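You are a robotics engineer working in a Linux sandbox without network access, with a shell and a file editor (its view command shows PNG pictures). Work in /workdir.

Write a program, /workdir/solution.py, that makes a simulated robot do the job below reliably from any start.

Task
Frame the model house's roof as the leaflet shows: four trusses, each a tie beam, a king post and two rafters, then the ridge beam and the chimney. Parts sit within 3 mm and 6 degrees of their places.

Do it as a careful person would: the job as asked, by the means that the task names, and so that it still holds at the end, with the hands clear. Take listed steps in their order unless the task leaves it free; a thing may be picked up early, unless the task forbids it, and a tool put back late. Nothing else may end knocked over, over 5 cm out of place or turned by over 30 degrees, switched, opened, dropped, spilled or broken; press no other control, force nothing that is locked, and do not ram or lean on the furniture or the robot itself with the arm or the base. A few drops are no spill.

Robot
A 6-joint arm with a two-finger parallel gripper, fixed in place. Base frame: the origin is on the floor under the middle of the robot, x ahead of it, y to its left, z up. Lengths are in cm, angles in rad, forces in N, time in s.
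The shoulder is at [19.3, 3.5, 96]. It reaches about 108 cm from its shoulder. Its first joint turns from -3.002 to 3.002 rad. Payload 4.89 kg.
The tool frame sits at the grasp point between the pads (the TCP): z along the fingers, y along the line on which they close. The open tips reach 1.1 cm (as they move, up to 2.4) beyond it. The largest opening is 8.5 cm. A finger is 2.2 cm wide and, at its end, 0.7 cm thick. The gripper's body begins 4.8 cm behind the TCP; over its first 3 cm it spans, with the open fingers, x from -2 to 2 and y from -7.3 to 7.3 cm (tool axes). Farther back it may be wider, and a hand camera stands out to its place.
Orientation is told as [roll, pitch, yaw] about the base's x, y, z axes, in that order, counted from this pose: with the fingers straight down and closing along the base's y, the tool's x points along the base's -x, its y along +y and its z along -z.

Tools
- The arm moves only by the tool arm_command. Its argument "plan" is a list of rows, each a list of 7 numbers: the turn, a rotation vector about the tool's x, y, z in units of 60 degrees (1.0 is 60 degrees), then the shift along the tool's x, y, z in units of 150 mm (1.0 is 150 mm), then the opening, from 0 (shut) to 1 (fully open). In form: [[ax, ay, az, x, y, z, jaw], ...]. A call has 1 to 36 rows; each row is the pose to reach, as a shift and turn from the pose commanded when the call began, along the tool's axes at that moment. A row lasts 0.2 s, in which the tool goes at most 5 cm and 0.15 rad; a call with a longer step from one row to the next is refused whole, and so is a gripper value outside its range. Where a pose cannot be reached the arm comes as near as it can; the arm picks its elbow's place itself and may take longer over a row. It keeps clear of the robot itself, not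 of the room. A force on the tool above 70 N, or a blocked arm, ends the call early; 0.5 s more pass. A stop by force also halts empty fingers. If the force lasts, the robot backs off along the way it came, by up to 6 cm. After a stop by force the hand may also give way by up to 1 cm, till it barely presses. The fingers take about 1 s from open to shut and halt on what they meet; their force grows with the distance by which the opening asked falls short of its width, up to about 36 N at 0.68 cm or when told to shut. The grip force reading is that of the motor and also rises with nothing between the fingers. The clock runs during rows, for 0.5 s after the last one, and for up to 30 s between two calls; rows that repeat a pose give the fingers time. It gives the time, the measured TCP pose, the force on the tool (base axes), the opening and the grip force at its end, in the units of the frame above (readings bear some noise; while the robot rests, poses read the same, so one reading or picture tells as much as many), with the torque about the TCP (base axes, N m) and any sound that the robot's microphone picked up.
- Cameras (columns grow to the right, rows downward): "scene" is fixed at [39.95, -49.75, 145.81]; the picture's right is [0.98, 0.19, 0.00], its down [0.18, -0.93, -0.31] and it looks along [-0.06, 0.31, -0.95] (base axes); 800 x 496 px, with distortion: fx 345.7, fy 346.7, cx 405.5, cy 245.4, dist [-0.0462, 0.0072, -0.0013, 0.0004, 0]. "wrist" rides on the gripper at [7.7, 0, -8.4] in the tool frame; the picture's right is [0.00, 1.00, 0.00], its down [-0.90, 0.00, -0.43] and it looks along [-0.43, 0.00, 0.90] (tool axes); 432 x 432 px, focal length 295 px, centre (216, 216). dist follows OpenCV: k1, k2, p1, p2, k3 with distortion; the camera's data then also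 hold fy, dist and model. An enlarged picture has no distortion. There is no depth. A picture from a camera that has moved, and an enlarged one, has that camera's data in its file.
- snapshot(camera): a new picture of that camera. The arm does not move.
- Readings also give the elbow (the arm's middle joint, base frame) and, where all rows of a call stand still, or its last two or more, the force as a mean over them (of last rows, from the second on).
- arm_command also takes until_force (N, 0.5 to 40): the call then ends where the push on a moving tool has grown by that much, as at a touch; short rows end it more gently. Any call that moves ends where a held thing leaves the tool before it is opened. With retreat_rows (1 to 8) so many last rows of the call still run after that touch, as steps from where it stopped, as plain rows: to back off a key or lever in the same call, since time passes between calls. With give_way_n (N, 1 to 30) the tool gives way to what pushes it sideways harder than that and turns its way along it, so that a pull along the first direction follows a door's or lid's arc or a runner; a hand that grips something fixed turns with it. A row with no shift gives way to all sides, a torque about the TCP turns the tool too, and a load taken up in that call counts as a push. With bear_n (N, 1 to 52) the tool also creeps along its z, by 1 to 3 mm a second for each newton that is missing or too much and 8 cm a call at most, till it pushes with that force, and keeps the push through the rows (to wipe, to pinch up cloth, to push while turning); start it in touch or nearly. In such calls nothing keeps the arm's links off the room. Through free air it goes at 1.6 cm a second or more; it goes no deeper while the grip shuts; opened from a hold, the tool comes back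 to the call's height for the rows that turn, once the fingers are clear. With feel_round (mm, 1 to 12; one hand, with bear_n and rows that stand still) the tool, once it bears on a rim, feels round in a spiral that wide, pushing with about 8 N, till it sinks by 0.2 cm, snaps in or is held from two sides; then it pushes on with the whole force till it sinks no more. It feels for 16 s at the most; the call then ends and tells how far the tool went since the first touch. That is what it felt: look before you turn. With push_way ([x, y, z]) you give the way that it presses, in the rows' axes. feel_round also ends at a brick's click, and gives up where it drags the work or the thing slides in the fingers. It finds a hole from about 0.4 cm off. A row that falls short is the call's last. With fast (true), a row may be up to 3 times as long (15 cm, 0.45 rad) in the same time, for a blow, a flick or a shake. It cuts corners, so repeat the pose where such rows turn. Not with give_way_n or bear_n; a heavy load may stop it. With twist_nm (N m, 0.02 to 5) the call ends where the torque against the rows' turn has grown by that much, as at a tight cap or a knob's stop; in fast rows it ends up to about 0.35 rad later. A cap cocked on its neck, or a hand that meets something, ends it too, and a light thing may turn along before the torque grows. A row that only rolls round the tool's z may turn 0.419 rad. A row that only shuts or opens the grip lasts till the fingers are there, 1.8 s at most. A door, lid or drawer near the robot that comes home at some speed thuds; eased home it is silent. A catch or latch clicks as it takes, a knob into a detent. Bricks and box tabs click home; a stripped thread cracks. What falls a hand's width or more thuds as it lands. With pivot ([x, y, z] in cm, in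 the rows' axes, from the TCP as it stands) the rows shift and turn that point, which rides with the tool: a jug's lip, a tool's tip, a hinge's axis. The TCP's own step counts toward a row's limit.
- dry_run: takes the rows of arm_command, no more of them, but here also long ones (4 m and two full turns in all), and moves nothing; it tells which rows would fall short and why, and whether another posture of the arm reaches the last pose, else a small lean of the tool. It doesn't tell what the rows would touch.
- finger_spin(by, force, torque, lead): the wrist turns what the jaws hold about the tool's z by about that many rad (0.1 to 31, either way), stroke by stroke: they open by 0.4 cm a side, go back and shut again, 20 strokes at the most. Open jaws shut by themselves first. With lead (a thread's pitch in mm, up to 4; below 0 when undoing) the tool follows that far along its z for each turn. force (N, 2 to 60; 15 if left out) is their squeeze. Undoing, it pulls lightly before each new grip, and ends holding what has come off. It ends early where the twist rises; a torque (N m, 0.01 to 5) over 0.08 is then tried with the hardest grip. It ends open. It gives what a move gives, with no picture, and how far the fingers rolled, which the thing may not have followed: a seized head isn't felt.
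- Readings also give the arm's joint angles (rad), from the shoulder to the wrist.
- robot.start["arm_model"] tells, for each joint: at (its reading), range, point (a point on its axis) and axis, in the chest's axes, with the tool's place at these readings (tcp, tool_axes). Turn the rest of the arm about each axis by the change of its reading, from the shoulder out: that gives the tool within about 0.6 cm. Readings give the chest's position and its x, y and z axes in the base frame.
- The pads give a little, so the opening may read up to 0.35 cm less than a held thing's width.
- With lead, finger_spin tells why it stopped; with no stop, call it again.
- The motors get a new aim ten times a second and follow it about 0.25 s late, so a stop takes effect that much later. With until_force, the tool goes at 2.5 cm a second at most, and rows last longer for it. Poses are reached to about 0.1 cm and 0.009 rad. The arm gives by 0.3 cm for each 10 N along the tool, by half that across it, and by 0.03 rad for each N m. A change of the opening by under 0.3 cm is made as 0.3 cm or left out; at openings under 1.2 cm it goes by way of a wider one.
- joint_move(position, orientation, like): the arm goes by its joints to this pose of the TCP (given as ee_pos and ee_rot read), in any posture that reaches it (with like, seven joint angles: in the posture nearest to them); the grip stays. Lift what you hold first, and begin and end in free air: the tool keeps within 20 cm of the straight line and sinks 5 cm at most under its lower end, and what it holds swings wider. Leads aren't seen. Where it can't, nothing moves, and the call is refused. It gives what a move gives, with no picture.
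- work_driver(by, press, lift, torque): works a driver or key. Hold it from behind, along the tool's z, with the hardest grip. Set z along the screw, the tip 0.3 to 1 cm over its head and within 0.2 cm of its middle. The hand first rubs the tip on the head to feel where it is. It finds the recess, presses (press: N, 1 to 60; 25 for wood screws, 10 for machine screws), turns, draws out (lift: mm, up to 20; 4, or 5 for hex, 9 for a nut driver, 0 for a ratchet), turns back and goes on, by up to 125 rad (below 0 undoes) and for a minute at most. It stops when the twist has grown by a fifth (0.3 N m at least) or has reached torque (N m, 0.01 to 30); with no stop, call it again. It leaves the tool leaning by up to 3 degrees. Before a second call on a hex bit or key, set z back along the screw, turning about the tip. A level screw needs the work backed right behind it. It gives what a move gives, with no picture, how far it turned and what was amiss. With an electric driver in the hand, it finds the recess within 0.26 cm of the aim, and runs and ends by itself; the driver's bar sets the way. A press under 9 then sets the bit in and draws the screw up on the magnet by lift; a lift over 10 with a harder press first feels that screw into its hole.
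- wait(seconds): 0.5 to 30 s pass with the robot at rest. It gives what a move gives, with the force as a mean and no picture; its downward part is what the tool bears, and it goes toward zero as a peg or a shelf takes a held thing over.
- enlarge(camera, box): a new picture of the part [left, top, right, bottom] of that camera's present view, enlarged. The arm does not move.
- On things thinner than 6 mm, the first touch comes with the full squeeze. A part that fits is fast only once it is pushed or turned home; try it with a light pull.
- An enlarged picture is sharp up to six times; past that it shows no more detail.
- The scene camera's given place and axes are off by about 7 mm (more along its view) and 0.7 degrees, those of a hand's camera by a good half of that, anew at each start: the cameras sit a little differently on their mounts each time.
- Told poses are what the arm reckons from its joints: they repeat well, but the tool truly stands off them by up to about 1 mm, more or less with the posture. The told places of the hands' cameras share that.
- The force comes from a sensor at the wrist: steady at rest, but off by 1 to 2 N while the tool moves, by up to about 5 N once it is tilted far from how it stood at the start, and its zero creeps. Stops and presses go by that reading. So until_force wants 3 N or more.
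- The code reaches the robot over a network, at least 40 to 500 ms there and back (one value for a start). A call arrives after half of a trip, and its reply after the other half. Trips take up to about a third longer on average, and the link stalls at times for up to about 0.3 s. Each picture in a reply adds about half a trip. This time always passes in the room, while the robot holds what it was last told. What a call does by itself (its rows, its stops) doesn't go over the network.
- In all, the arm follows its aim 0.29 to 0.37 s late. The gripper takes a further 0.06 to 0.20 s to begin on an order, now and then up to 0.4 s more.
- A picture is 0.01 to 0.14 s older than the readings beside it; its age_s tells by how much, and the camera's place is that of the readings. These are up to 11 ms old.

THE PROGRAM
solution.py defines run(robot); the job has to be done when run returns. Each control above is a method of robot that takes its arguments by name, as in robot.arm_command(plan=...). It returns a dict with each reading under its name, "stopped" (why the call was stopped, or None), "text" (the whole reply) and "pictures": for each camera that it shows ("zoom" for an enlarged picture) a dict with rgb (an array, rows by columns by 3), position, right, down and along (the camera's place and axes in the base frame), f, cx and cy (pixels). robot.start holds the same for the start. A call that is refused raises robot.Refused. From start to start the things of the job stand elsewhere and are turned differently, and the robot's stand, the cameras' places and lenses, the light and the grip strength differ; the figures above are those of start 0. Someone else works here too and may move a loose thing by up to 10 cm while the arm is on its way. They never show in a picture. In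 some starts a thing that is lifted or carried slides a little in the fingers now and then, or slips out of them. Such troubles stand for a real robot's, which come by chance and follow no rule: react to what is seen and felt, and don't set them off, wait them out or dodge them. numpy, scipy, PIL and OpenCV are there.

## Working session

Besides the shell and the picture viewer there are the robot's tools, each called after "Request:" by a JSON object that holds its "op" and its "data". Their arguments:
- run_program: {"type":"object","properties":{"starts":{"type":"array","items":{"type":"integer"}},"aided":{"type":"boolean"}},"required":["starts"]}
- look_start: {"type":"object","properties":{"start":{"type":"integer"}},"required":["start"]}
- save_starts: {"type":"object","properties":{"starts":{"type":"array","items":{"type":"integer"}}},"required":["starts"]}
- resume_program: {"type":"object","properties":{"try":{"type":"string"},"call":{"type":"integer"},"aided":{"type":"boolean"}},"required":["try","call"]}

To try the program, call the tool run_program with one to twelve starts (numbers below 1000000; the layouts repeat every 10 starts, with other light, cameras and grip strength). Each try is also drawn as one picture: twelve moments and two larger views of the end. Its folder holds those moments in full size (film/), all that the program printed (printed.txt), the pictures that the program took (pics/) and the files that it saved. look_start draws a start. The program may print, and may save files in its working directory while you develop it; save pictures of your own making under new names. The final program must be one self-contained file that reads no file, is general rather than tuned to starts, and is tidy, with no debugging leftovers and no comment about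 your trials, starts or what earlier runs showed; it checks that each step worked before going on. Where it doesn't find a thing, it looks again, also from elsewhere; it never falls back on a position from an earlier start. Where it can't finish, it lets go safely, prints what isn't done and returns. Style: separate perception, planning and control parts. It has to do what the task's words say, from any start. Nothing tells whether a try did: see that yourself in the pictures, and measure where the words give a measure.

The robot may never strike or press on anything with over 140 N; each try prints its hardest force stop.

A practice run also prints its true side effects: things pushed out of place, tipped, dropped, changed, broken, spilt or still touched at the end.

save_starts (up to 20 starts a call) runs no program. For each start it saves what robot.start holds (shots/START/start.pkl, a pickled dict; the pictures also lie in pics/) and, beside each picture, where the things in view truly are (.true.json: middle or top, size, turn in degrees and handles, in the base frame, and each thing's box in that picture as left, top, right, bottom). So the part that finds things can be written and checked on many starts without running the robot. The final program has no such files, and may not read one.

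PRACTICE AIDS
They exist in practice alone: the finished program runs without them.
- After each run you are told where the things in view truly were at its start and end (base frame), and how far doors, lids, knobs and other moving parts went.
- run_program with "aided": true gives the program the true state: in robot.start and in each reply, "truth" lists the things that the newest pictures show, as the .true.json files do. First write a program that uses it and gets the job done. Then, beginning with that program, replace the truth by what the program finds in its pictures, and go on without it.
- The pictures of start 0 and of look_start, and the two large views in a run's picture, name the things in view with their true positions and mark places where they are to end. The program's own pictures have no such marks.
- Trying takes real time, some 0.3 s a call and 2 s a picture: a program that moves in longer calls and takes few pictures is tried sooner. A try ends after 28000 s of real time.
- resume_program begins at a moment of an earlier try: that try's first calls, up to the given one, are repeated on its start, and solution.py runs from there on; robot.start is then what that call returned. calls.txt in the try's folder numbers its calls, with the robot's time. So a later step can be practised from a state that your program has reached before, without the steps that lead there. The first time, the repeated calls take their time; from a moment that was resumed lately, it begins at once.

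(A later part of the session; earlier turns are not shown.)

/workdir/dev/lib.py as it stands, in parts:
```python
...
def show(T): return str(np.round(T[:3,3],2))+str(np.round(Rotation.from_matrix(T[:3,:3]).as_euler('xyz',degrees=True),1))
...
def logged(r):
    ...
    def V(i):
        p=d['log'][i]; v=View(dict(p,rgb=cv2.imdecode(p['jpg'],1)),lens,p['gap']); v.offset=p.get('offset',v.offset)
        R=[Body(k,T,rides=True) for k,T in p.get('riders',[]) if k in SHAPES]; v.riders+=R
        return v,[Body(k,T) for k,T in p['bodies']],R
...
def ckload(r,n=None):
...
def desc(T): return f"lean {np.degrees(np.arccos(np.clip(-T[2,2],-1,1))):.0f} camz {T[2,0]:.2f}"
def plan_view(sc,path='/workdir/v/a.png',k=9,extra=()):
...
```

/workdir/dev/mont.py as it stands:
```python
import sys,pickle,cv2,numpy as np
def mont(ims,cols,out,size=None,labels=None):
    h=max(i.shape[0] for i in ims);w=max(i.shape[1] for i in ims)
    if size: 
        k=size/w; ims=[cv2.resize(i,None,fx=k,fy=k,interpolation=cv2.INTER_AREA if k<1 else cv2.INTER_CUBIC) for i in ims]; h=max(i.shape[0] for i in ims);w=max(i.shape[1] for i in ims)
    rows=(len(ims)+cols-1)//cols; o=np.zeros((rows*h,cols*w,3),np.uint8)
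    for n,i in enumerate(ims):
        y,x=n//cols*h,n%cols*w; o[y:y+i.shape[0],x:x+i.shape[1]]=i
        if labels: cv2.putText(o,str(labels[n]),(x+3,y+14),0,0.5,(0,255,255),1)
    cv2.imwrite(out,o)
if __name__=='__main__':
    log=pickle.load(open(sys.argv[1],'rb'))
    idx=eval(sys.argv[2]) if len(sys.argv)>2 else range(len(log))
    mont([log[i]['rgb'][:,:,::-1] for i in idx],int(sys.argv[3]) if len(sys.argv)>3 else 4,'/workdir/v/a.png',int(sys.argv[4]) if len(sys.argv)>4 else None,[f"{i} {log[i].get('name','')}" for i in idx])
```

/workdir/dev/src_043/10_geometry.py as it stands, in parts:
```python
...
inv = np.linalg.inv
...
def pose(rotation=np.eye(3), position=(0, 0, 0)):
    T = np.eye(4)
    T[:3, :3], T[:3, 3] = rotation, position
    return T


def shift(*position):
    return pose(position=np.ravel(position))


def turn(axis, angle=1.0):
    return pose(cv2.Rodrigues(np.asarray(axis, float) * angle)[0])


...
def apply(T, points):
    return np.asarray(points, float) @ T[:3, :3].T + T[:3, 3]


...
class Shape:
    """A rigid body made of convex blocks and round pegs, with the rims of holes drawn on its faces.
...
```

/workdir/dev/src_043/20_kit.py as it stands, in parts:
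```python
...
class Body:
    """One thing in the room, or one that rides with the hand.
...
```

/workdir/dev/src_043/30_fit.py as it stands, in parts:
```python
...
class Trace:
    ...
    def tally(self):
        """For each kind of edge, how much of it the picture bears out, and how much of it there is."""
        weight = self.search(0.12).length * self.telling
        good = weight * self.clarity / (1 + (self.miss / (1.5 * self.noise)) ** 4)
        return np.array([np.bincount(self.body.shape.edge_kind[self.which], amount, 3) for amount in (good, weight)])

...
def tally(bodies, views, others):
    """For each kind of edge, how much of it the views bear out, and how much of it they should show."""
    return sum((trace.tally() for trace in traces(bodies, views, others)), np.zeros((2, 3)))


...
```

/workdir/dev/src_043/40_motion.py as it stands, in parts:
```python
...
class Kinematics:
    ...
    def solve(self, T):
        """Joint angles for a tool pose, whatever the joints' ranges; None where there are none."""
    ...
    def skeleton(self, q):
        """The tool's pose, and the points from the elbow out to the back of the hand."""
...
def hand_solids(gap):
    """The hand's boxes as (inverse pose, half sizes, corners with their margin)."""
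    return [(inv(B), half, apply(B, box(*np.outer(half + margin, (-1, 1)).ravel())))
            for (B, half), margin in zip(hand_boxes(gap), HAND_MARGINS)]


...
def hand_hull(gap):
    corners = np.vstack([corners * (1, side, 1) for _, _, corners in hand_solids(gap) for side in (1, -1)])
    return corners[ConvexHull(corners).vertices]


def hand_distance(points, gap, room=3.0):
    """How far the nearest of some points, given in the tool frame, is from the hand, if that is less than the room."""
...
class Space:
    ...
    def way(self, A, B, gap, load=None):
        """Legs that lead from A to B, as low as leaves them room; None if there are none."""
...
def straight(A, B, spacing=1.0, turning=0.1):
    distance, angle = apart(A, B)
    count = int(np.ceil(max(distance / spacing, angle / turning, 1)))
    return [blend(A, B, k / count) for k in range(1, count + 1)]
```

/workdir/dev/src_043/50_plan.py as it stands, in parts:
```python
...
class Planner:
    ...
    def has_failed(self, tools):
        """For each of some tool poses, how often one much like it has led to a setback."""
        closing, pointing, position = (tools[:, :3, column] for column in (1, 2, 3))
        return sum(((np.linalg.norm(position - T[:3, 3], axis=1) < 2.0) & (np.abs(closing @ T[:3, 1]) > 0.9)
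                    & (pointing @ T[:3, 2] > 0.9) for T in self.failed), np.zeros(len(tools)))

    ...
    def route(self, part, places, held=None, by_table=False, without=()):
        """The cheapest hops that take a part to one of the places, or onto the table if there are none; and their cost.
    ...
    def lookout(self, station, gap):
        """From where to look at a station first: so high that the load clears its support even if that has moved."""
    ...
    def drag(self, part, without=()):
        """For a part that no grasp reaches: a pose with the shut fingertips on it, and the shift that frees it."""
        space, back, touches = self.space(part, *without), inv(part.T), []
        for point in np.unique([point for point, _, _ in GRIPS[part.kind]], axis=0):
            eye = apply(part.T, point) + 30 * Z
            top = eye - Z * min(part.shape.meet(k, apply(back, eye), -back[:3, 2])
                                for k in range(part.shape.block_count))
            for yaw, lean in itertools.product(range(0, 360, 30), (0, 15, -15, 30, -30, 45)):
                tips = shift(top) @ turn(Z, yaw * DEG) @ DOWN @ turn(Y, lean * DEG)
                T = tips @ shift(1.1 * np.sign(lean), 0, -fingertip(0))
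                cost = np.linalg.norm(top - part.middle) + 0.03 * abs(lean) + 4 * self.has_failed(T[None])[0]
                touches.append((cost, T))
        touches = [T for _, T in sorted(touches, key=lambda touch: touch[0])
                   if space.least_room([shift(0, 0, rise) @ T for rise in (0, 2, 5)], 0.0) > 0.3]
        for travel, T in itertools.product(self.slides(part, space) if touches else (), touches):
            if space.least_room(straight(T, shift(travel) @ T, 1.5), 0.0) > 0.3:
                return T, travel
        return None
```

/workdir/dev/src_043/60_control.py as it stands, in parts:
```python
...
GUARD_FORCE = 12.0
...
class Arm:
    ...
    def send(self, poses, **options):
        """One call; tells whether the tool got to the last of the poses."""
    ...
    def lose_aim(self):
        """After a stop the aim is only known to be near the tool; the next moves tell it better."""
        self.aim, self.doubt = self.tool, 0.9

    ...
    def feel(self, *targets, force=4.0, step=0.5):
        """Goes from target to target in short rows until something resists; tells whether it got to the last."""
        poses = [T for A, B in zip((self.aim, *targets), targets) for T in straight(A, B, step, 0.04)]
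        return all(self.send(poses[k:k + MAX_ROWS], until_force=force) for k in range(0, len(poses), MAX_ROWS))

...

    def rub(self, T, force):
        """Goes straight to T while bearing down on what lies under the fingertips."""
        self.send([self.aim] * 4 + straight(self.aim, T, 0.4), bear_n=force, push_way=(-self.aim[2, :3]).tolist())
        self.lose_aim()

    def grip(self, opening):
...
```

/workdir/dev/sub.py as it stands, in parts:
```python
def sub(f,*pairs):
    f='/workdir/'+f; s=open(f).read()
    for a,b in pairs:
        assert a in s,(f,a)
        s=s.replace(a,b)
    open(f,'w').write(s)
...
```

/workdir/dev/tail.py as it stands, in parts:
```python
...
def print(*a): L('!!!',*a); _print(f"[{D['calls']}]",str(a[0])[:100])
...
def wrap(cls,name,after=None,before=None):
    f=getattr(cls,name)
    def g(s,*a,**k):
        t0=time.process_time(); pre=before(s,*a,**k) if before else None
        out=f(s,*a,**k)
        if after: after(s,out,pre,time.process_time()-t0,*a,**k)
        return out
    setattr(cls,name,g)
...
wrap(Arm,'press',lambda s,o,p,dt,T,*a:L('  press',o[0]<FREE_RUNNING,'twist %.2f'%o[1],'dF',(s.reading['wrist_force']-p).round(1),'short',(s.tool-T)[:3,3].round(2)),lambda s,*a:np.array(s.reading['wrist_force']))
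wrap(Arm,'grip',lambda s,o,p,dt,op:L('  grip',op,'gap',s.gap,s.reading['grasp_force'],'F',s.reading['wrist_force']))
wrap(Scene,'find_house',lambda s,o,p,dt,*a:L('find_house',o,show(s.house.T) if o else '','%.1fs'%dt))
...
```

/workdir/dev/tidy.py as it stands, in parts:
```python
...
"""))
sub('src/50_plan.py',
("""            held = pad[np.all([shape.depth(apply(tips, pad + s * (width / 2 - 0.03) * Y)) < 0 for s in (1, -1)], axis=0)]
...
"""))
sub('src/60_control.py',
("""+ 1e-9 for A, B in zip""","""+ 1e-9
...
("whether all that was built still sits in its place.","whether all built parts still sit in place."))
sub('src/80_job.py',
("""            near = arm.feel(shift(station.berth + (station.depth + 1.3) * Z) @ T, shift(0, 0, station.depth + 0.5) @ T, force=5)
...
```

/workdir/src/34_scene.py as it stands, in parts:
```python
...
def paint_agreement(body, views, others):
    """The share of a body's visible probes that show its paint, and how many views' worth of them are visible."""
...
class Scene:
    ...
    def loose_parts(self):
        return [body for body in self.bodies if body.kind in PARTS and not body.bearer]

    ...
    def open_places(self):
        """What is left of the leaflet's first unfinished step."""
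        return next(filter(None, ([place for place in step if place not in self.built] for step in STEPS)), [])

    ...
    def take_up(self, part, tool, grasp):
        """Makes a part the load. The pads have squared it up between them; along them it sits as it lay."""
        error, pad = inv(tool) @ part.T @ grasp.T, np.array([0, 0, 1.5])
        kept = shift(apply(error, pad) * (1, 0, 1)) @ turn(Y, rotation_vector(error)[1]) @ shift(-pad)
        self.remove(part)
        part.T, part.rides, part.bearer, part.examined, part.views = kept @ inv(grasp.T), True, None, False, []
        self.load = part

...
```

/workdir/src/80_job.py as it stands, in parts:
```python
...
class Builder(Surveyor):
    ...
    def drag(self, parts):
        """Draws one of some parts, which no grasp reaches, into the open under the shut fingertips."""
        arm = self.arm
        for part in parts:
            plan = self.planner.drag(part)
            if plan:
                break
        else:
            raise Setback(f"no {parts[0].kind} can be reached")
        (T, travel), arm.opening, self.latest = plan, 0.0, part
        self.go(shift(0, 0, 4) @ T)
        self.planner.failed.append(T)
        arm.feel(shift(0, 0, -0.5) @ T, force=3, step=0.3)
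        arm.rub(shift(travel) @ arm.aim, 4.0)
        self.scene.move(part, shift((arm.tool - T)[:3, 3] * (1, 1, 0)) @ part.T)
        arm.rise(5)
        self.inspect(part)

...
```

```bash
cd /workdir && cat > dev/t_push.py <<'E'
import sys,re; sys.path.insert(0,'/workdir/dev')
exec(open('/workdir/dev/lib.py').read())
r='043_start114'; d,V=logged(r); s=ckload(r,781); sc=s.scene
whole=[sc.house,*sc.built.values()]
for i in range(206,248):
    v=V(i)[0]; g,t=tally(whole,[v],sc.bodies).sum(1)
    if t>10: print(i,d['log'][i]['name'],'%.2f of %.0f'%(g/t,t), 'paint',np.round(paint_agreement(sc.house,[v],sc.bodies),2))
part=min(sc.loose_parts(),key=lambda p:np.linalg.norm(p.middle-(42.5,79.2,78.7)))
hop=s.planner.route(part,sc.open_places()[:1])[0][0]
A=part.T@hop.grasp.T; sc.take_up(part,A,hop.grasp); A=shift(0,0,5)@A
B=s.planner.lookout(hop.station,1.4); print(show(A),show(B),show(d['log'][246]['tool']))
legs=s.planner.way(A,B,1.4)
cloud=np.vstack([apply(b.T,b.shape.surface) for b in whole]); tree=cKDTree(cloud); print('top',cloud[:,2].max())
for leg in legs:
    print('leg')
    for T in leg[::2]:
        J=s.kinematics.skeleton(s.kinematics.solve(T))[1]
        pts=np.vstack([a+(b-a)*k for a,b in zip(J[:-1],J[1:]) for k in np.linspace(0,1,10)])
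        print(T[:3,3].round(1),desc(T),'hand %.1f load %.1f links %.1f'%(hand_distance(apply(inv(T),cloud),1.4,30),tree.query(apply(T@part.T,part.shape.surface))[0].min(),tree.query(pts)[0].min()),'lowest %.1f'%apply(T,np.vstack([hand_hull(1.4),part.corners]))[:,2].min())
E
export OMP_NUM_THREADS=1 OPENBLAS_NUM_THREADS=1; python3 dev/t_push.py; sed -n 512,582p runs/043_start114/log.txt | cut -c1-170 | head -40
```

```text
206 671 sight 0.83 of 662 paint [0.59 0.4 ]
207 674 let_go 0.85 of 693 paint [0.73 0.46]
210 685 tour 0.61 of 24 paint [0.99 0.02]
211 687 tour 0.85 of 36 paint [0.99 0.02]
212 689 tour 0.45 of 30 paint [0.92 0.02]
217 704 tour 0.79 of 27 paint [0.99 0.02]
218 706 tour 0.93 of 37 paint [0.99 0.02]
219 708 tour 0.56 of 30 paint [0.95 0.02]
224 723 tour 0.00 of 24 paint [0.   0.02]
225 725 tour 0.01 of 37 paint [0.   0.02]
226 727 tour 0.00 of 30 paint [0.   0.02]
231 741 tour 0.00 of 25 paint [0.   0.02]
232 743 tour 0.04 of 39 paint [0.   0.02]
233 745 tour 0.00 of 30 paint [0.   0.02]
246 789 sight 0.09 of 796 paint [0.25 0.21]
247 792 tour 0.10 of 1727 paint [0.32 0.62]
[42.9  78.77 84.6 ][179.2  28.  -45.7] [63.65 44.49 93.35][-179.9  -60.   134.8] [63.65 44.45 93.29][179.4 -60.2 135.4]
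top 89.14325918453372
leg
[42.9 78.8 85.5] lean 28 camz -0.47 hand 10.1 load 15.6 links 18.7 lowest 79.9
[42.9 78.8 87.4] lean 28 camz -0.47 hand 11.5 load 16.3 links 20.5 lowest 81.8
[42.9 78.8 89.3] lean 28 camz -0.47 hand 13.0 load 17.1 links 22.3 lowest 83.6
[42.9 78.8 91.2] lean 28 camz -0.47 hand 14.5 load 18.1 links 24.1 lowest 85.5
[42.9 78.8 93.1] lean 28 camz -0.47 hand 16.0 load 19.3 links 25.9 lowest 87.4
[42.9 78.8 95. ] lean 28 camz -0.47 hand 17.6 load 20.6 links 27.8 lowest 89.3
leg
[44.1 77.5 95.7] lean 29 camz -0.47 hand 17.3 load 19.6 links 28.3 lowest 90.0
[46.4 74.9 95.3] lean 30 camz -0.45 hand 15.1 load 16.4 links 27.7 lowest 89.6
[48.5 72.3 94.9] lean 32 camz -0.40 hand 12.9 load 13.8 links 25.5 lowest 89.4
[50.5 69.7 94.7] lean 35 camz -0.31 hand 11.8 load 11.7 links 23.1 lowest 89.5
[52.3 67.  94.5] lean 37 camz -0.20 hand 10.6 load 10.4 links 21.1 lowest 89.7
[54.  64.3 94.5] lean 40 camz -0.06 hand 7.6 load 9.7 links 19.7 lowest 90.2
[55.6 61.7 94.5] lean 42 camz 0.10 hand 5.8 load 9.4 links 18.9 lowest 90.8
[57.1 59.  94.5] lean 45 camz 0.26 hand 4.5 load 8.2 links 18.8 lowest 91.5
[58.5 56.3 94.6] lean 48 camz 0.42 hand 4.1 load 5.2 links 19.3 lowest 91.7
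[59.8 53.7 94.8] lean 50 camz 0.56 hand 4.5 load 3.3 links 20.5 lowest 92.0
[61.  51.  95.1] lean 53 camz 0.69 hand 3.6 load 4.1 links 22.2 lowest 92.2
[62.1 48.4 95.4] lean 56 camz 0.79 hand 4.1 load 5.2 links 24.2 lowest 92.3
[63.1 45.8 95.7] lean 59 camz 0.85 hand 5.9 load 6.7 links 26.1 lowest 92.5
leg
[63.7 44.5 95.1] lean 60 camz 0.87 hand 6.4 load 6.4 links 25.7 lowest 91.9
[63.7 44.5 93.3] lean 60 camz 0.87 hand 5.5 load 4.7 links 24.2 lowest 90.1
[674 t=1676]   follow pic 207 rafter True 0.95 False [58.44 41.22 83.11][ -0.3   0.4 -45. ] moved [-0.04 -0.04 -0.05][-0.2  0.3  0.2]
[674 t=1676] ENTER rafter 2 on the far side True [-0.05 -0.    0.  ][-0.2  0.4  0.1]
[674 t=1676] --- checkpoint 674 built 14
[674 t=1676]  route rafter [58.2 86.  75. ] inf [] 0.1s
[674 t=1676]  route rafter [43.7 82.1 74.6] inf [] 0.1s
[674 t=1676]  route rafter [58.2 86.  75. ] inf [] 0.1s
[674 t=1676]  route rafter [43.7 82.1 74.6] inf [] 0.1s
[674 t=1676]  route rafter [58.2 86.  75. ] inf [] 0.2s
[674 t=1676]  route rafter [43.7 82.1 74.6] inf [] 0.2s
[674 t=1676] DRAG rafter [58.2 86.  75. ] ('[58.03 85.72 78.41][ 180.   30. -150.]', 'lean 30 camz -0.50', array([ -6. , -10.4,   0. ])) 1.6s
[678 t=1705]    send 35 [4.0] False off [ 0.07  0.15 -1.91] 0.009 F [2.8, 4.6, 5.3] M [-0.13, -0.06, -0.06] gap 0.0  [] 
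[683 t=1715]   examine pic 209 rafter False 0.00 False [52.16 75.69 75.05][180.   25.1 102.3] moved [0. 0. 0.][ 0.  0. -0.]
[683 t=1715] LOSE rafter [52.2 75.7 75. ] 0.00
[683 t=1715] --- checkpoint 683 built 14
[689 t=1723] detect rafter [([58.3, 85.9, 75.0], 0.92, True)] missing 0 0.7s
[689 t=1723] --- checkpoint 689 built 14
[694 t=1731]   examine pic 214 rafter True 0.97 True [58.23 85.96 75.05][180.   25.1 102.6] moved [ 0.05 -0.03 -0.02][-0.  0. -0.]
[694 t=1731]  route rafter [58.2 86.  75. ] inf [] 0.1s
[694 t=1731]  route rafter [43.7 82.1 74.6] inf [] 0.1s
[694 t=1731]  route rafter [58.2 86.  75. ] inf [] 0.2s
[694 t=1731]  route rafter [43.7 82.1 74.6] inf [] 0.2s
[694 t=1731]  route rafter [58.2 86.  75. ] inf [] 0.2s
[694 t=1731]  route rafter [43.7 82.1 74.6] inf [] 0.2s
[694 t=1731] DRAG rafter [58.2 86.  75. ] ('[58.13 85.63 78.41][-180.   30. -120.]', 'lean 30 camz -0.50', array([ -6. , -10.4,   0. ])) 1.6s
[697 t=1750]    send 35 [4.0] False off [ 0.05  0.06 -1.87] 0.007 F [1.9, 4.2, 4.6] M [-0.11, -0.02, -0.01] gap 0.0  [] 
[702 t=1759]   examine pic 216 rafter False 0.00 False [52.29 75.62 75.05][180.   25.1 102.6] moved [0. 0. 0.][-0.  0. -0.]
[702 t=1759] LOSE rafter [52.3 75.6 75. ] 0.00
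[702 t=1759] --- checkpoint 702 built 14
[708 t=1766] detect rafter [([58.2, 85.9, 75.0], 0.9, True)] missing 0 0.7s
[708 t=1766] --- checkpoint 708 built 14
[713 t=1776]   examine pic 221 rafter True 0.97 True [58.2  85.96 75.05][180.   25.1 102.8] moved [ 0.04 -0.01 -0.02][0.  0.  0.1]
[713 t=1776]  route rafter [58.2 86.  75. ] inf [] 0.1s
[713 t=1776]  route rafter [43.7 82.1 74.6] inf [] 0.1s
[713 t=1776]  route rafter [58.2 86.  75. ] inf [] 0.2s
[713 t=1776]  route rafter [43.7 82.1 74.6] inf [] 0.2s
[713 t=1776]  route rafter [58.2 86.  75. ] inf [] 0.2s
[713 t=1776]  route rafter [43.7 82.1 74.6] inf [] 0.2s
[713 t=1776] DRAG rafter [58.2 86.  75. ] ('[58.23 85.6  78.41][-180.   30.  -90.]', 'lean 30 camz -0.50', array([ -6. , -10.4,   0. ])) 1.6s
[716 t=1795]    send 35 [4.0] False off [ 0.05  0.24 -1.87] 0.010 F [3.2, 5.1, 5.6] M [-0.1, 0.02, 0.06] gap 0.0  [] 
[721 t=1804]   examine pic 223 rafter False 0.00 False [52.23 75.8  75.05][180.   25.1 102.8] moved [0. 0. 0.][-0.  0. -0.]
```

```bash
cd /workdir && grep -h "DRAG" -A2 runs/043_start114/log.txt | tail -8 | cut -c1-200; echo; grep -c DRAG runs/*/log.txt | grep -v ":0"; cat > dev/t_push2.py <<'E'
import sys,re; sys.path.insert(0,'/workdir/dev')
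exec(open('/workdir/dev/lib.py').read())
r='043_start114'; d,V=logged(r); s=ckload(r,708); sc=s.scene
whole=[sc.house,*sc.built.values()]
cloud=np.vstack([apply(b.T,b.shape.surface) for b in whole])
for yaw in (-150,-120,-90):
  T=pose(Rotation.from_euler('xyz',[180,30,yaw],degrees=True).as_matrix(),[58.23,85.6,78.41])
  for dz in (0,-1.87): print(yaw,dz,[round(hand_distance(apply(inv(shift(-6*k,-10.4*k,dz)@T),cloud),0.0,30),1) for k in (.5,.6,.7,.8,.9,1)])
a=plan_view(sc,None,7,[Body('hand',shift(-6,-10.4,0)@T,Shape([c for _,_,c in hand_solids(0.0)]))])
b=np.vstack([V(i)[0].rgb[:,:,::-1] for i in (218,225)]); a=cv2.resize(a,None,fx=b.shape[0]/a.shape[0],fy=b.shape[0]/a.shape[0])
cv2.imwrite('/workdir/v/a.png',np.hstack([a,b])); print(s.kinematics.base)
E
export OMP_NUM_THREADS=1 OPENBLAS_NUM_THREADS=1; python3 dev/t_push2.py
```

```text
--
[731 t=1824] DRAG rafter [58.1 86.  75. ] ('[58.83 81.77 78.53][ 180.   30. -150.]', 'lean 30 camz -0.50', array([ -6. , -10.4,   0. ])) 1.6s
[734 t=1843]    send 35 [4.0] False off [-0.05  0.09 -1.65] 0.014 F [2.8, 4.3, 4.2] M [-0.15, -0.05, -0.08] gap 0.0  [] 
[739 t=1852]   examine pic 230 rafter False 0.01 False [52.07 75.64 75.05][180.   25.1 103.5] moved [-0.  0. -0.][0. 0. 0.]
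--
[749 t=1875] DRAG rafter [54.8 81.6 74.6] ('[55.28 81.77 77.93][ 180.   15. -150.]', 'lean 15 camz -0.26', array([-0., -9.,  0.])) 2.3s
[752 t=1894]    send 27 [4.0] True off [ 0.02  0.01 -0.03] 0.003 F [1.1, 3.4, 2.3] M [-0.28, 0.11, -0.03] gap 0.0   
[757 t=1903]   examine pic 237 rafter True 0.95 True [54.9  73.42 74.63][ 90.  -0. 133.] moved [0.5  0.   0.61][-0.  0.  0.]

runs/020_start24/log.txt:1
runs/021_start57/log.txt:1
runs/021_start59/log.txt:2
runs/023_start53/log.txt:1
runs/023_start54/log.txt:1
runs/023_start55/log.txt:1
runs/023_start59/log.txt:2
runs/024_start53/log.txt:1
runs/026_start73/log.txt:20
runs/026_start74/log.txt:1
runs/026_start75/log.txt:19
runs/026_start77/log.txt:20
runs/026_start78/log.txt:20
runs/026_start79/log.txt:2
runs/030_start78/log.txt:1
runs/031_start83/log.txt:2
runs/031_start84/log.txt:1
runs/031_start85/log.txt:1
runs/031_start87/log.txt:1
runs/031_start89/log.txt:2
runs/043_start113/log.txt:1
runs/043_start114/log.txt:5
runs/043_start115/log.txt:1
runs/043_start117/log.txt:1
runs/043_start119/log.txt:2
runs/044_start114/log.txt:1
-150 0 [np.float64(10.1), np.float64(9.4), np.float64(8.8), np.float64(8.1), np.float64(7.6), np.float64(7.0)]
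-150 -1.87 [np.float64(8.8), np.float64(8.1), np.float64(7.4), np.float64(6.8), np.float64(6.2), np.float64(5.8)]
-120 0 [np.float64(6.3), np.float64(6.1), np.float64(5.9), np.float64(5.7), np.float64(5.5), np.float64(5.3)]
-120 -1.87 [np.float64(5.1), np.float64(4.8), np.float64(4.6), np.float64(4.3), np.float64(4.1), np.float64(3.9)]
-90 0 [np.float64(4.2), np.float64(3.2), np.float64(2.1), np.float64(1.3), np.float64(0.9), np.float64(0.7)]
-90 -1.87 [np.float64(3.6), np.float64(3.0), np.float64(2.1), np.float64(1.3), np.float64(0.9), np.float64(0.7)]
[ 5.99  0.01 96.01]
```

View /workdir/v/a.png

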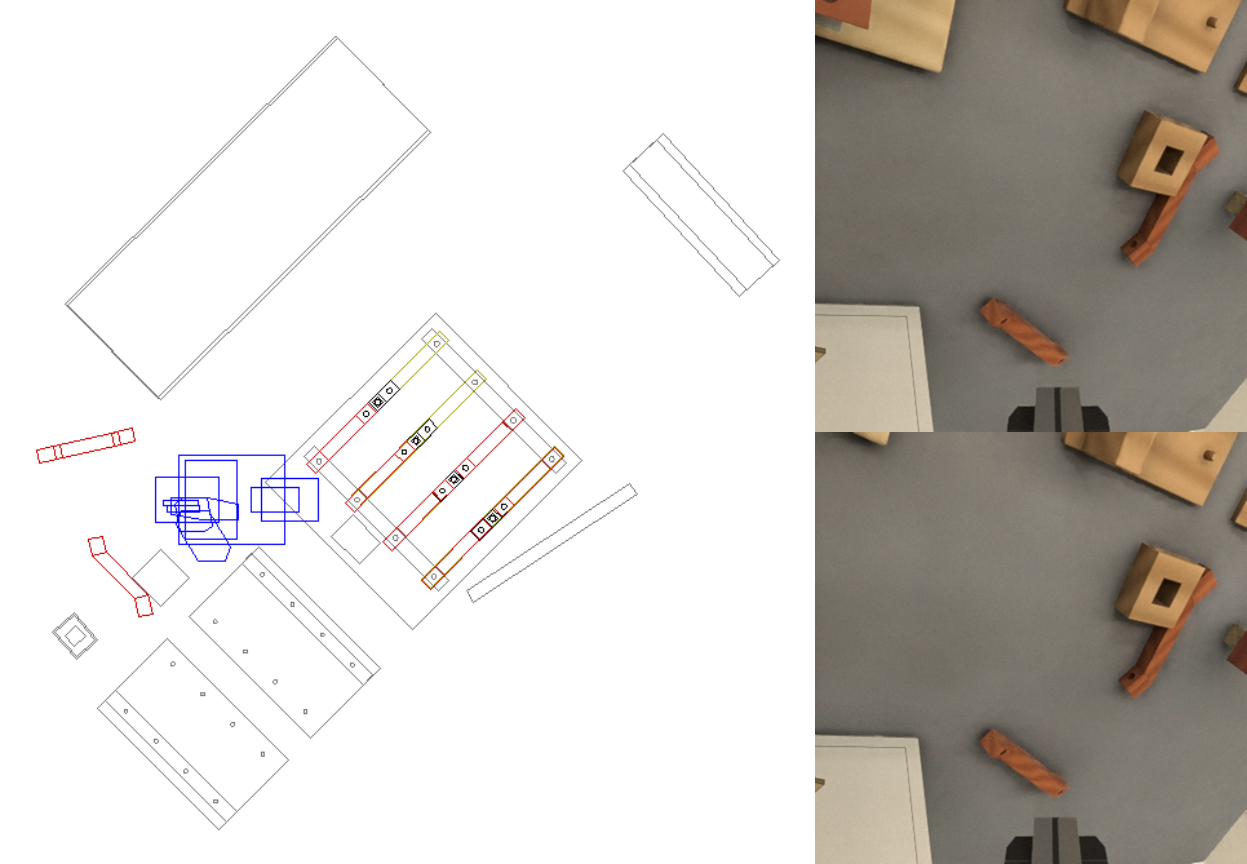

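```bash
cd /workdir && sed -n '709,724p' runs/043_start114/calls.txt | tr '\n' ';'; echo; ls runs/043_start114/film | head -20 | tr '\n' ' '; cat > dev/t_push3.py <<'E'
import sys,re; sys.path.insert(0,'/workdir/dev')
exec(open('/workdir/dev/lib.py').read())
r='043_start114'; d,V=logged(r); s=ckload(r,708); sc=s.scene
whole=[sc.house,*sc.built.values()]
cloud=np.vstack([apply(b.T,b.shape.surface) for b in whole])
T=pose(Rotation.from_euler('xyz',[180,30,-90],degrees=True).as_matrix(),[58.23,85.6,78.41])
E=shift(-6,-10.4,-1.87)@T
tools=lambda i:d['log'][i]['tool']
def report(name,legs):
    P=[T for leg in legs for T in leg]; D=[hand_distance(apply(inv(T),cloud),0.0,30) for T in P]; k=int(np.argmin(D))
    q=apply(inv(P[k]),cloud); j=np.linalg.norm(q-(8.2,0,-9.5),axis=1).argmin()
    L=[]
    for T in P:
        J=s.kinematics.skeleton(s.kinematics.solve(T))[1]; pts=np.vstack([a+(b-a)*k for a,b in zip(J[:-1],J[1:]) for k in np.linspace(0,1,10)]); L.append(cKDTree(cloud[::5]).query(pts)[0].min())
    print(name,[len(l) for l in legs],'min %.1f'%D[k],show(P[k]),'nearest in tool',q[j].round(1),'links %.1f'%min(L))
for n,A,B in (('219-220',tools(219),tools(220)),('220-221',tools(220),tools(221)),('to drag',tools(221),shift(0,0,4)@T),('after',shift(0,0,5)@E,tools(222)),('222-223',tools(222),tools(223)),('223-224',tools(223),tools(224))):
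    report(n,s.planner.way(A,B,0.0))
report('rub',[straight(shift(0,0,-1.87)@T,E)]); report('rise',[straight(E,shift(0,0,5)@E)])
E
export OMP_NUM_THREADS=1 OPENBLAS_NUM_THREADS=1; python3 dev/t_push3.py
```

```text
709 1770.4 s arm_command;710 1772.8 s arm_command;711 1773.0 s enlarge;712 1776.1 s arm_command;713 1776.3 s enlarge;714 1783.2 s arm_command;715 1786.9 s arm_command;716 1794.7 s arm_command;717 1797.4 s arm_command;718 1800.5 s arm_command;719 1800.7 s enlarge;720 1804.3 s arm_command;721 1804.5 s enlarge;722 1806.8 s arm_command;723 1807.0 s enlarge;724 1809.0 s arm_command;
00_0s.png 01_100s.png 02_225s.png 03_444s.png 04_883s.png 05_1215s.png 06_1846s.png 07_2526s.png 08_3268s.png 09_3816s.png 10_4472s.png 11_4982s.png 219-220 [11, 2] min 14.3 [56.28 82.96 89.28][-179.7   27.8 -121.1] nearest in tool [ 19.7 -11.   -2.2] links 19.2
220-221 [11] min 12.0 [56.57 81.87 88.74][-169.2   25.   -69.6] nearest in tool [20.   7.  -3.4] links 17.9
to drag [11] min 10.0 [58.07 84.94 83.63][-176.8   29.6  -82.6] nearest in tool [ 20.8   4.4 -10.3] links 11.2
after [19] min 2.9 [52.38 75.42 81.82][179.3  28.9 -91.9] nearest in tool [12.8 -3.2 -7.4] links 10.6
222-223 [9] min 8.0 [57.03 72.21 88.48][ 154.    18.1 -121.2] nearest in tool [12.7 -9.2 -4.4] links 18.0
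223-224 [9] min 9.5 [56.38 72.62 89.15][ 156.8   16.6 -120.9] nearest in tool [ 13.  -10.2  -3. ] links 19.7
rub [13] min 0.7 [52.23 75.2  76.54][180.  30. -90.] nearest in tool [ 10.7  -2.9 -10.9] links 5.0
rise [5] min 0.7 [52.23 75.2  77.54][180.  30. -90.] nearest in tool [ 10.7  -2.9 -10.9] links 6.0
```

View /workdir/runs/044_start114/film.png

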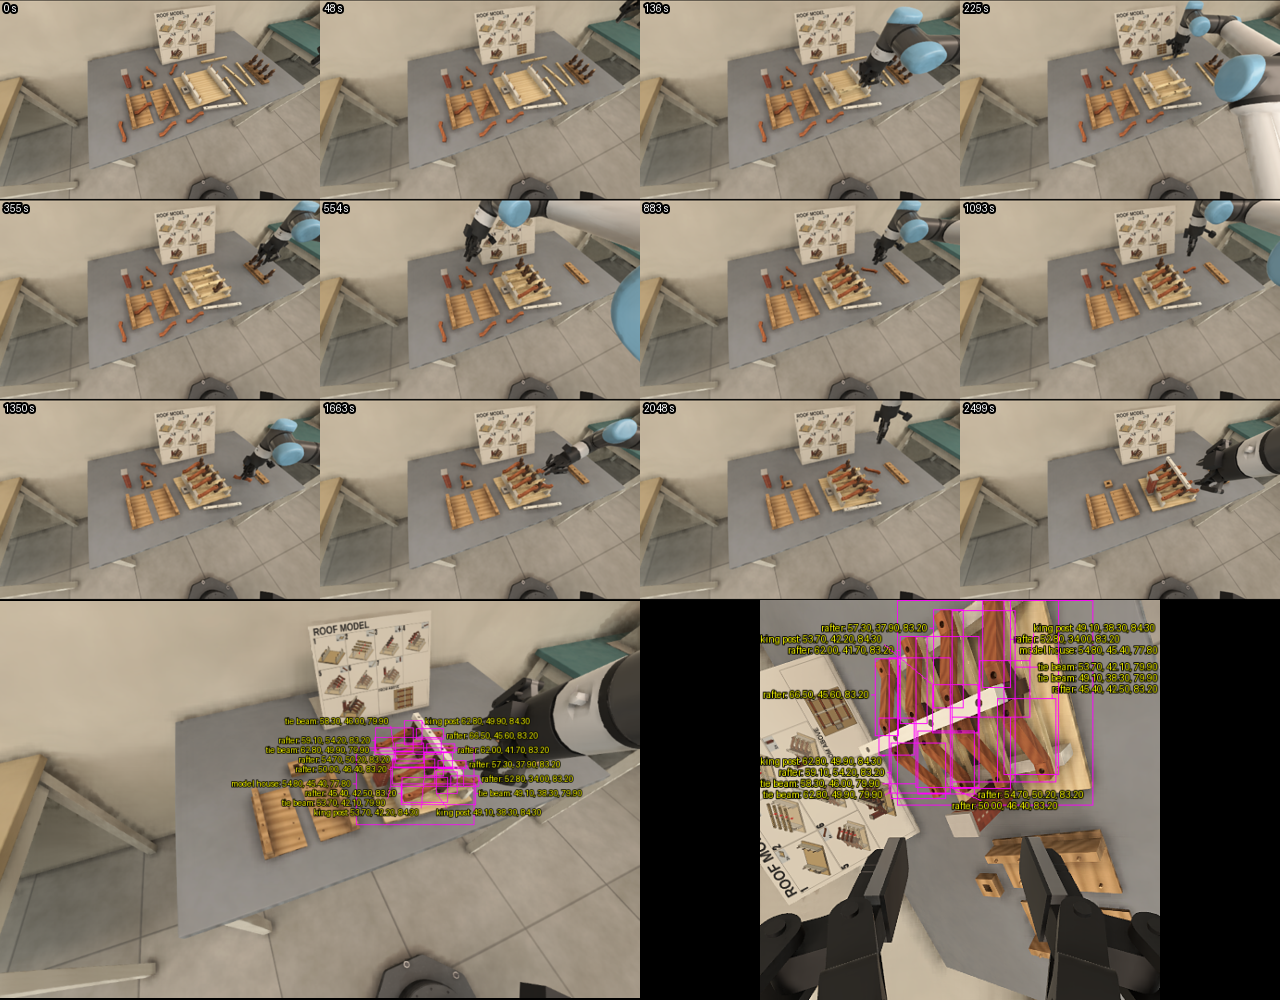

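```bash
cd /workdir && cat >> dev/t_push3.py <<'E'
print()
for k in (.5,.6,.7,.8,.9,1):
    P=shift(-6*k,-10.4*k,-1.87)@T; q=s.kinematics.solve(P); J=s.kinematics.skeleton(q)[1]; out=[]
    for a,b in zip(J[:-1],J[1:]):
        sh=np.clip((cloud-a)@(b-a)/((b-a)@(b-a)),0,1); D=np.linalg.norm(cloud-a-np.outer(sh,b-a),axis=1); j=D.argmin(); out.append('%.1f@%.2f'%(D[j],sh[j]))
    j=np.linalg.norm(cloud-J[1],axis=1).argmin(); print(k,out,'from wrist (radial,lateral,z)',apply(turn(Z,-q[0]),cloud[j]-J[1]).round(1),cloud[j].round(1))
k=s.kinematics; print(k.upper,k.fore,k.side,k.link,k.hand,J.round(1))
E
export OMP_NUM_THREADS=1 OPENBLAS_NUM_THREADS=1; python3 dev/t_push3.py | tail -12; grep -h -A2 DRAG runs/03*/log.txt runs/04*/log.txt | grep -v "^--" | paste - - - | sed -E 's/.*DRAG ([a-z]+) (\[[^]]*\]).*(lean [0-9]+ camz [-0-9.]+).*array\((\[[^]]*\]).*(True|False) off (\[[^]]*\]).*examine pic [0-9]+ [a-z]+ ([A-Za-z]+ [0-9.]+).*/\1 \2 \3 \4 \5 \6 \7/' | cut -c1-150
```

```text
0.5 ['5.3@1.00', '5.3@0.00', '12.9@0.00', '14.1@1.00'] from wrist (radial,lateral,z) [-1.3 -2.3 -4.6] [58.8 49.7 89.1]
0.6 ['5.0@1.00', '5.0@0.00', '12.8@0.00', '13.5@1.00'] from wrist (radial,lateral,z) [-0.4 -1.9 -4.6] [58.6 49.6 89.1]
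0.7 ['5.0@1.00', '5.0@0.00', '12.7@0.00', '12.9@1.00'] from wrist (radial,lateral,z) [ 0.9 -1.6 -4.6] [58.6 49.6 89.1]
0.8 ['5.2@1.00', '5.2@0.00', '12.6@0.00', '12.4@1.00'] from wrist (radial,lateral,z) [ 1.9 -1.5 -4.6] [58.5 49.4 89.1]
0.9 ['5.4@1.00', '5.4@0.00', '12.6@0.00', '12.0@1.00'] from wrist (radial,lateral,z) [-2.4 -1.2 -4.6] [54.6 45.5 89.1]
1 ['4.9@1.00', '4.9@0.00', '12.4@0.00', '11.8@1.00'] from wrist (radial,lateral,z) [-1.2 -0.9 -4.7] [54.6 45.5 89.1]
42.501279269196935 39.20370821281601 13.400412000000001 10.007496000000002 24.204054 [[ 32.4  25.4 117.6]
 [ 54.8  47.   93.8]
 [ 45.5  56.7  93.8]
 [ 52.2  63.1  97.5]
 [ 52.2  66.2  92.1]]
ridge [ 50.2 -17.1  79.9] lean 15 camz -0.26 [ -0., -12.,   0.] True [ 0.04  0.01 -0.41] False 0.50
rafter [57.7 67.4 74.7] lean 15 camz 0.26 [ 7.8, -4.5,  0. ] True [ 0.01  0.03 -0.03] True 0.97
rafter [31.9 96.7 74.7] lean 30 camz -0.50 [3., 0., 0.] True [-0.06  0.    0.  ] True 0.94
rafter [43.6 82.3 74.7] lean 30 camz -0.50 [-2.6,  1.5,  0. ] True [0.09 0.03 0.01] True 0.96
rafter [18.9 57.7 74.7] lean 0 camz 0.00 [0., 3., 0.] True [ 0.04 -0.05  0.  ] True 0.93
rafter [13.  79.4 75.7] lean 0 camz 0.00 [-3. , -5.2,  0. ] True [ 0.01 -0.04  0.18] True 0.92
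[525 t=1234] DRAG rafter [58.9 80.2 74.7] ('[59.06 80.69 77.98][-180.   15. -120.]', 'lean 15 camz -0.26', array([-12.,   0.,   0.])) 2.6s	[529 t=1260
rafter [48.6 91.1 74.5] lean 30 camz -0.50 [-3. , -5.2,  0. ] True [ 0.03  0.1  -0.01] True 0.95
rafter [57.7 67.4 74.6] lean 15 camz 0.26 [ 7.8, -4.5,  0. ] True [-0.   -0.01 -0.01] True 0.97
rafter [58.2 86.  75. ] lean 30 camz -0.50 [ -6. , -10.4,   0. ] False [ 0.07  0.15 -1.91] False 0.00
rafter [58.2 86.  75. ] lean 30 camz -0.50 [ -6. , -10.4,   0. ] False [ 0.05  0.06 -1.87] False 0.00
rafter [58.2 86.  75. ] lean 30 camz -0.50 [ -6. , -10.4,   0. ] False [ 0.05  0.24 -1.87] False 0.00
rafter [58.1 86.  75. ] lean 30 camz -0.50 [ -6. , -10.4,   0. ] False [-0.05  0.09 -1.65] False 0.01
rafter [54.8 81.6 74.6] lean 15 camz -0.26 [-0., -9.,  0.] True [ 0.02  0.01 -0.03] True 0.95
rafter [19.  57.6 74.7] lean 0 camz 0.00 [0., 3., 0.] True [-0.06 -0.03  0.  ] True 0.92
[709 t=1610] DRAG rafter [13.  79.4 75.6] ('[12.9  79.31 78.65][ 180.    0. -150.]', 'lean 0 camz 0.00', array([-4.5, -7.8,  0. ])) 8.9s	[713 t=1643] 
rafter [59.1 80.1 74.7] lean 15 camz -0.26 [-12.,   0.,   0.] True [ 0.    0.07 -0.02] True 0.92
rafter [48.7 90.9 74.7] lean 30 camz -0.50 [ -0., -12.,   0.] True [-0.01 -0.02 -0.02] True 0.95
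rafter [43.7 82.1 74.6] lean 30 camz -0.50 [-3.,  0.,  0.] True [0.13 0.   0.01] True 0.89
```

```bash
cd /workdir && python3 - <<'E'
import sys; sys.path.insert(0,'dev')
from sub import sub
sub('src/60_control.py',
('''    def rub(self, T, force):
        """Goes straight to T while bearing down on what lies under the fingertips."""
        self.send([self.aim] * 4 + straight(self.aim, T, 0.4), bear_n=force, push_way=(-self.aim[2, :3]).tolist())
        self.lose_aim()
''','''    def rub(self, travel, force):
        """Bears down on what lies under the fingertips, and then keeps that height even if they slide off it."""
        self.send([self.aim] * 8, bear_n=force, push_way=(-self.aim[2, :3]).tolist())
        self.lose_aim()
        self.feel(shift(travel) @ self.aim, force=GUARD_FORCE, step=0.4)
        self.lose_aim()
'''))
sub('src/80_job.py',('''arm.rub(shift(travel) @ arm.aim, 4.0)''','''arm.rub(travel, 6.0)'''))
sub('src/50_plan.py',
('''                cost = np.linalg.norm(top - part.middle) + 0.03 * abs(lean) + 4 * self.has_failed(T[None])[0]
                touches.append((cost, T))
''','''                failures = self.has_failed(T[None])[0] + any(np.linalg.norm((T - F)[:3, 3]) < 3 for F in self.failed)
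                touches.append((np.linalg.norm(top - part.middle) + 0.03 * abs(lean) + 4 * failures, T))
'''))
t=open('dev/tail.py').read()
if "'rub'" not in t:
    t=t.replace("wrap(Arm,'grip'","wrap(Arm,'rub',lambda s,o,p,dt,tr,f:L('  rub',tr.round(1),(s.tool-p)[:3,3].round(2),'F',s.reading['wrist_force']),lambda s,*a:s.tool)\nwrap(Arm,'grip'",1)
    open('dev/tail.py','w').write(t)
E
echo "dict(resume='/workdir/runs/043_start114/ck674.pkl',more=2)" > dev/cfg.txt; dev/build.sh dev/tail.py
```

```text
2763 solution.py
```

Request:
{"op": "resume_program", "data": {"try": "043_start114", "call": 674}}

```text
start 114: the program ran to its end; ended at 2185 s after 185 calls; force stops 0; side effects: none; picture: runs/045_start114/film.png
truly, at the start (base frame, cm): model house middle [55.5, 48.5, 77.8], turned -45.0 degrees; rafter middle [23.6, 55.9, 74.7], turned 132.0 degrees; rafter middle [35.1, 45.8, 74.7], turned 121.0 degrees; rafter middle [31.9, 61.4, 75.8], turned 5.0 degrees; rafter middle [62.3, 69.0, 74.7], turned -24.0 degrees; rafter middle [13.1, 74.8, 74.7], turned 22.0 degrees; rafter middle [43.7, 82.1, 74.7], turned -168.0 degrees; rafter middle [27.9, 71.9, 75.3], turned -51.0 degrees; rafter middle [54.1, 81.7, 74.7], turned 42.0 degrees; tie beam middle [62.1, 29.2, 74.7], turned 41.0 degrees; king post middle [78.6, 13.0, 79.5], turned -47.0 degrees; tie beam middle [74.7, 31.3, 74.7], turned -126.0 degrees; king post middle [82.0, 16.2, 79.5], turned -47.0 degrees; tie beam middle [84.1, 46.3, 74.7], turned 132.0 degrees; king post middle [85.5, 19.4, 79.5], turned -47.0 degrees; tie beam middle [79.4, 24.9, 74.7], turned 37.0 degrees
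truly, at the end (base frame, cm): model house middle [55.5, 48.5, 77.8], turned -45.0 degrees; rafter middle [54.9, 53.3, 83.2], turned 135.0 degrees; rafter middle [54.3, 36.9, 83.2], turned -45.0 degrees; rafter middle [46.3, 44.9, 83.2], turned 135.0 degrees; rafter middle [62.8, 45.4, 83.2], turned -45.0 degrees; rafter middle [59.0, 57.6, 83.2], turned 135.0 degrees; rafter middle [67.0, 49.7, 83.2], turned -45.0 degrees; rafter middle [50.5, 49.1, 83.2], turned 135.0 degrees; rafter middle [58.5, 41.2, 83.2], turned -45.0 degrees; tie beam middle [50.3, 40.9, 79.9], turned 135.0 degrees; king post middle [63.0, 53.7, 84.3], turned -45.0 degrees; tie beam middle [54.5, 45.1, 79.9], turned 135.0 degrees; king post middle [50.3, 40.9, 84.3], turned -45.0 degrees; tie beam middle [58.9, 49.4, 79.9], turned 135.0 degrees; king post middle [54.5, 45.2, 84.3], turned -45.0 degrees; tie beam middle [63.0, 53.7, 79.9], turned -45.0 degrees
[749] Trying again: a part slipped out of the fingers.
```

```bash
cd /workdir && grep -h -A3 "DRAG" runs/045_start114/log.txt | cut -c1-180
```

```text
[674 t=1676] DRAG rafter [58.2 86.  75. ] ('[58.03 85.72 78.41][ 180.   30. -150.]', 'lean 30 camz -0.50', array([ -6. , -10.4,   0. ])) 1.5s
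[678 t=1701]    send 8 [6.0] True off [ 0.    0.   -0.02] 0.003 F [0.0, -0.5, 6.6] M [-0.12, -0.01, -0.02] gap 0.0   
[679 t=1708]   rub [ -6.  -10.4   0. ] [ -6.05 -10.33  -0.38] F [1.3, 2.0, -0.8]
[684 t=1717]   examine pic 1 rafter False 0.00 False [52.13 75.58 75.05][180.   25.1 102.3] moved [0. 0. 0.][ 0.  0. -0.]
--
[695 t=1733] DRAG rafter [58.2 85.9 75. ] ('[58.91 81.73 78.53][ 180.   30. -150.]', 'lean 30 camz -0.50', array([ -6. , -10.4,   0. ])) 1.5s
[698 t=1747]    send 8 [6.0] True off [-0.01  0.01 -0.03] 0.003 F [-0.7, -0.1, 7.1] M [-0.18, -0.04, -0.06] gap 0.0   
[699 t=1754]   rub [ -6.  -10.4   0. ] [ -6.09 -10.38  -0.46] F [1.1, 1.7, -0.7]
[704 t=1763]   examine pic 8 rafter False 0.00 False [52.13 75.56 75.05][180.   25.1 102.7] moved [0. 0. 0.][-0.  0. -0.]
--
[714 t=1782] DRAG rafter [56.9 84.7 75. ] ('[54.14 87.86 78.59][ 180.   30. -150.]', 'lean 30 camz -0.50', array([ -0., -12.,   0.])) 2.3s
[717 t=1797]    send 8 [6.0] True off [ 0.    0.01 -0.02] 0.003 F [0.5, 0.7, 5.6] M [-0.18, 0.02, -0.04] gap 0.0   
[718 t=1804]   rub [ -0. -12.   0.] [  0.   -11.96  -0.43] F [1.1, 1.9, -0.5]
[723 t=1812]   examine pic 15 rafter False 0.00 False [56.97 72.74 75.05][180.   25.1 127.8] moved [0. 0. 0.][ 0.  0. -0.]
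--
[733 t=1833] DRAG rafter [57.8 81.4 74.6] ('[55.7  82.23 77.81][180. -45.  -0.]', 'lean 45 camz 0.71', array([-4.5, -7.8,  0. ])) 2.6s
[737 t=1855]    send 8 [6.0] True off [-0.01  0.   -0.01] 0.006 F [0.5, -0.3, 6.5] M [-0.09, -0.03, -0.09] gap 0.0   
[738 t=1860]   rub [-4.5 -7.8  0. ] [-4.44 -7.69  0.  ] F [1.8, 4.0, 5.2]
[743 t=1873]   examine pic 22 rafter True 0.94 True [53.53 73.96 74.63][ 90.   -0.  109.7] moved [ 0.23 -0.    0.25][ 0. -0.  0.]
--
[812 t=2062] DRAG rafter [43.7 82.1 74.6] ('[43.86 81.9  77.96][-180.   30.  -90.]', 'lean 30 camz -0.50', array([-3.,  0.,  0.])) 0.8s
[816 t=2082]    send 8 [6.0] True off [0. 0. 0.] 0.003 F [0.4, 1.4, 5.9] M [-0.27, 0.11, 0.09] gap 0.0   
[817 t=2084]   rub [-3.  0.  0.] [-2.85  0.02  0.  ] F [4.0, 1.7, 5.5]
[822 t=2095]   examine pic 44 rafter True 0.93 True [40.75 82.16 74.63][  90.    -0.  -167.8] moved [0.05 0.   0.07][-0.  -0.1  0. ]
```

```bash
cd /workdir && ls runs/042_start104 | head; cat runs/042_start104/printed.txt; grep -n "104" dev/m42.py | cut -c1-400; cat dev/replay.py dev/ev.py; ls runs/042_start104/pics | head -5; head -c 600 runs/042_start104/pics/$(ls runs/042_start104/pics | grep json | sed -n 30p)
```

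```text
calls.txt
film
film.png
pics
printed.txt
solution.py
Trying again: the fingers met something on their way to a tie.
Trying again: the house may have moved.
The roof is framed.
6:104:((58.3,48.1,-45),[(62,57.2),(57.7,53),(49.3,44.5),(61.5,40.8),(57.3,36.5),(70,49.3),(53.5,48.7),(65.7,45)],[(53.3,40.5),(66,53.3),(57.5,44.7),(57.5,44.8),(61.7,49),(53.2,40.5),(66,53.2)]),
exec(open('/workdir/dev/lib.py').read())
import json,os
def clean(run):
    calls=[l.split() for l in open(f'/workdir/runs/{run}/calls.txt') if l.split() and l.split()[-1] in('enlarge','snapshot')]
    fs=sorted(glob.glob(f'/workdir/runs/{run}/pics/*.png'),key=lambda f:int(os.path.basename(f).split('_')[0]))
    fs=[f for f in fs if not os.path.basename(f).startswith('000')]
    def pic(f): return dict(json.load(open(f[:-3]+'json')),rgb=cv2.imread(f)[:,:,::-1].copy())
    d,_=logged('039'); lens=d['lens']; lens.error=np.eye(4); p0=pic(f'/workdir/runs/{run}/pics/000_wrist.png'); lens.f=p0['f']
    F={int(c[0]):f for c,f in zip(calls,fs)}
    return lens,calls,(lambda c,gap=8.5:View(pic(F[c]),lens,gap)),d['start']
def surveyed(run):
    lens,calls,V,st=clean(run); kinds=''.join(c[-1][0] for c in calls)
    a=kinds.index('e'); b=a+4
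    while kinds[b]=='s': b+=1
    views=[V(int(c[0])) for c in calls[:b]]; sc=Scene()
    assert sc.find_house(views[a-2:a],views[0].tool[2,3]); sc.calibrate(views); sc.detect_layout(views)
    print(run,kinds[:70],{k:sc.missing(k) for k in COUNTS if sc.missing(k)})
    return sc,lens,V,views,st
if __name__=='__main__' and len(sys.argv)>1:
    for run in sys.argv[1:]:
        sc,lens,V,views,st=surveyed(run)
        for b in sc.of_kind('rafter'): print('  ',b.middle.round(1),'%.2f'%b.merit,b.flat,show(b.T))
import glob,os,json,sys
from PIL import Image,ImageDraw
os.chdir('/workdir'); run,t0,t1=sys.argv[1],float(sys.argv[2]),float(sys.argv[3]); cols=int(sys.argv[4]) if len(sys.argv)>4 else 10
calls=[l.split() for l in open(f'runs/{run}/calls.txt') if l.split() and l.split()[-1] in('enlarge','snapshot')]
fs=sorted(glob.glob(f'runs/{run}/pics/*.png'),key=lambda f:int(os.path.basename(f).split('_')[0]))
fs=[f for f in fs if not os.path.basename(f).startswith('000')]
sel=[(c,f) for c,f in zip(calls,fs) if t0<float(c[1])<t1][:60]; w=min(432,1900//cols)
M=Image.new('RGB',(cols*w,-(-len(sel)//cols)*w))
for i,(c,f) in enumerate(sel):
    im=Image.open(f).convert('RGB').resize((w,w)); ImageDraw.Draw(im).text((2,2),f'c{c[0]} {c[1]}s {os.path.basename(f)[:3]}',fill=(255,255,0)); M.paste(im,(i%cols*w,i//cols*w))
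M.save('v/ev.png')
000_scene.json
000_scene.png
000_wrist.json
000_wrist.png
002_wrist.json
{"position": [56.87, 34.36, 95.9], "right": [-0.7087, -0.7055, -0.0002], "down": [-0.6397, 0.6426, 0.4219], "along": [-0.2975, 0.2991, -0.9067], "f": 294.8, "cx": 216.0, "cy": 216.0, "age_s": 0.03}
```

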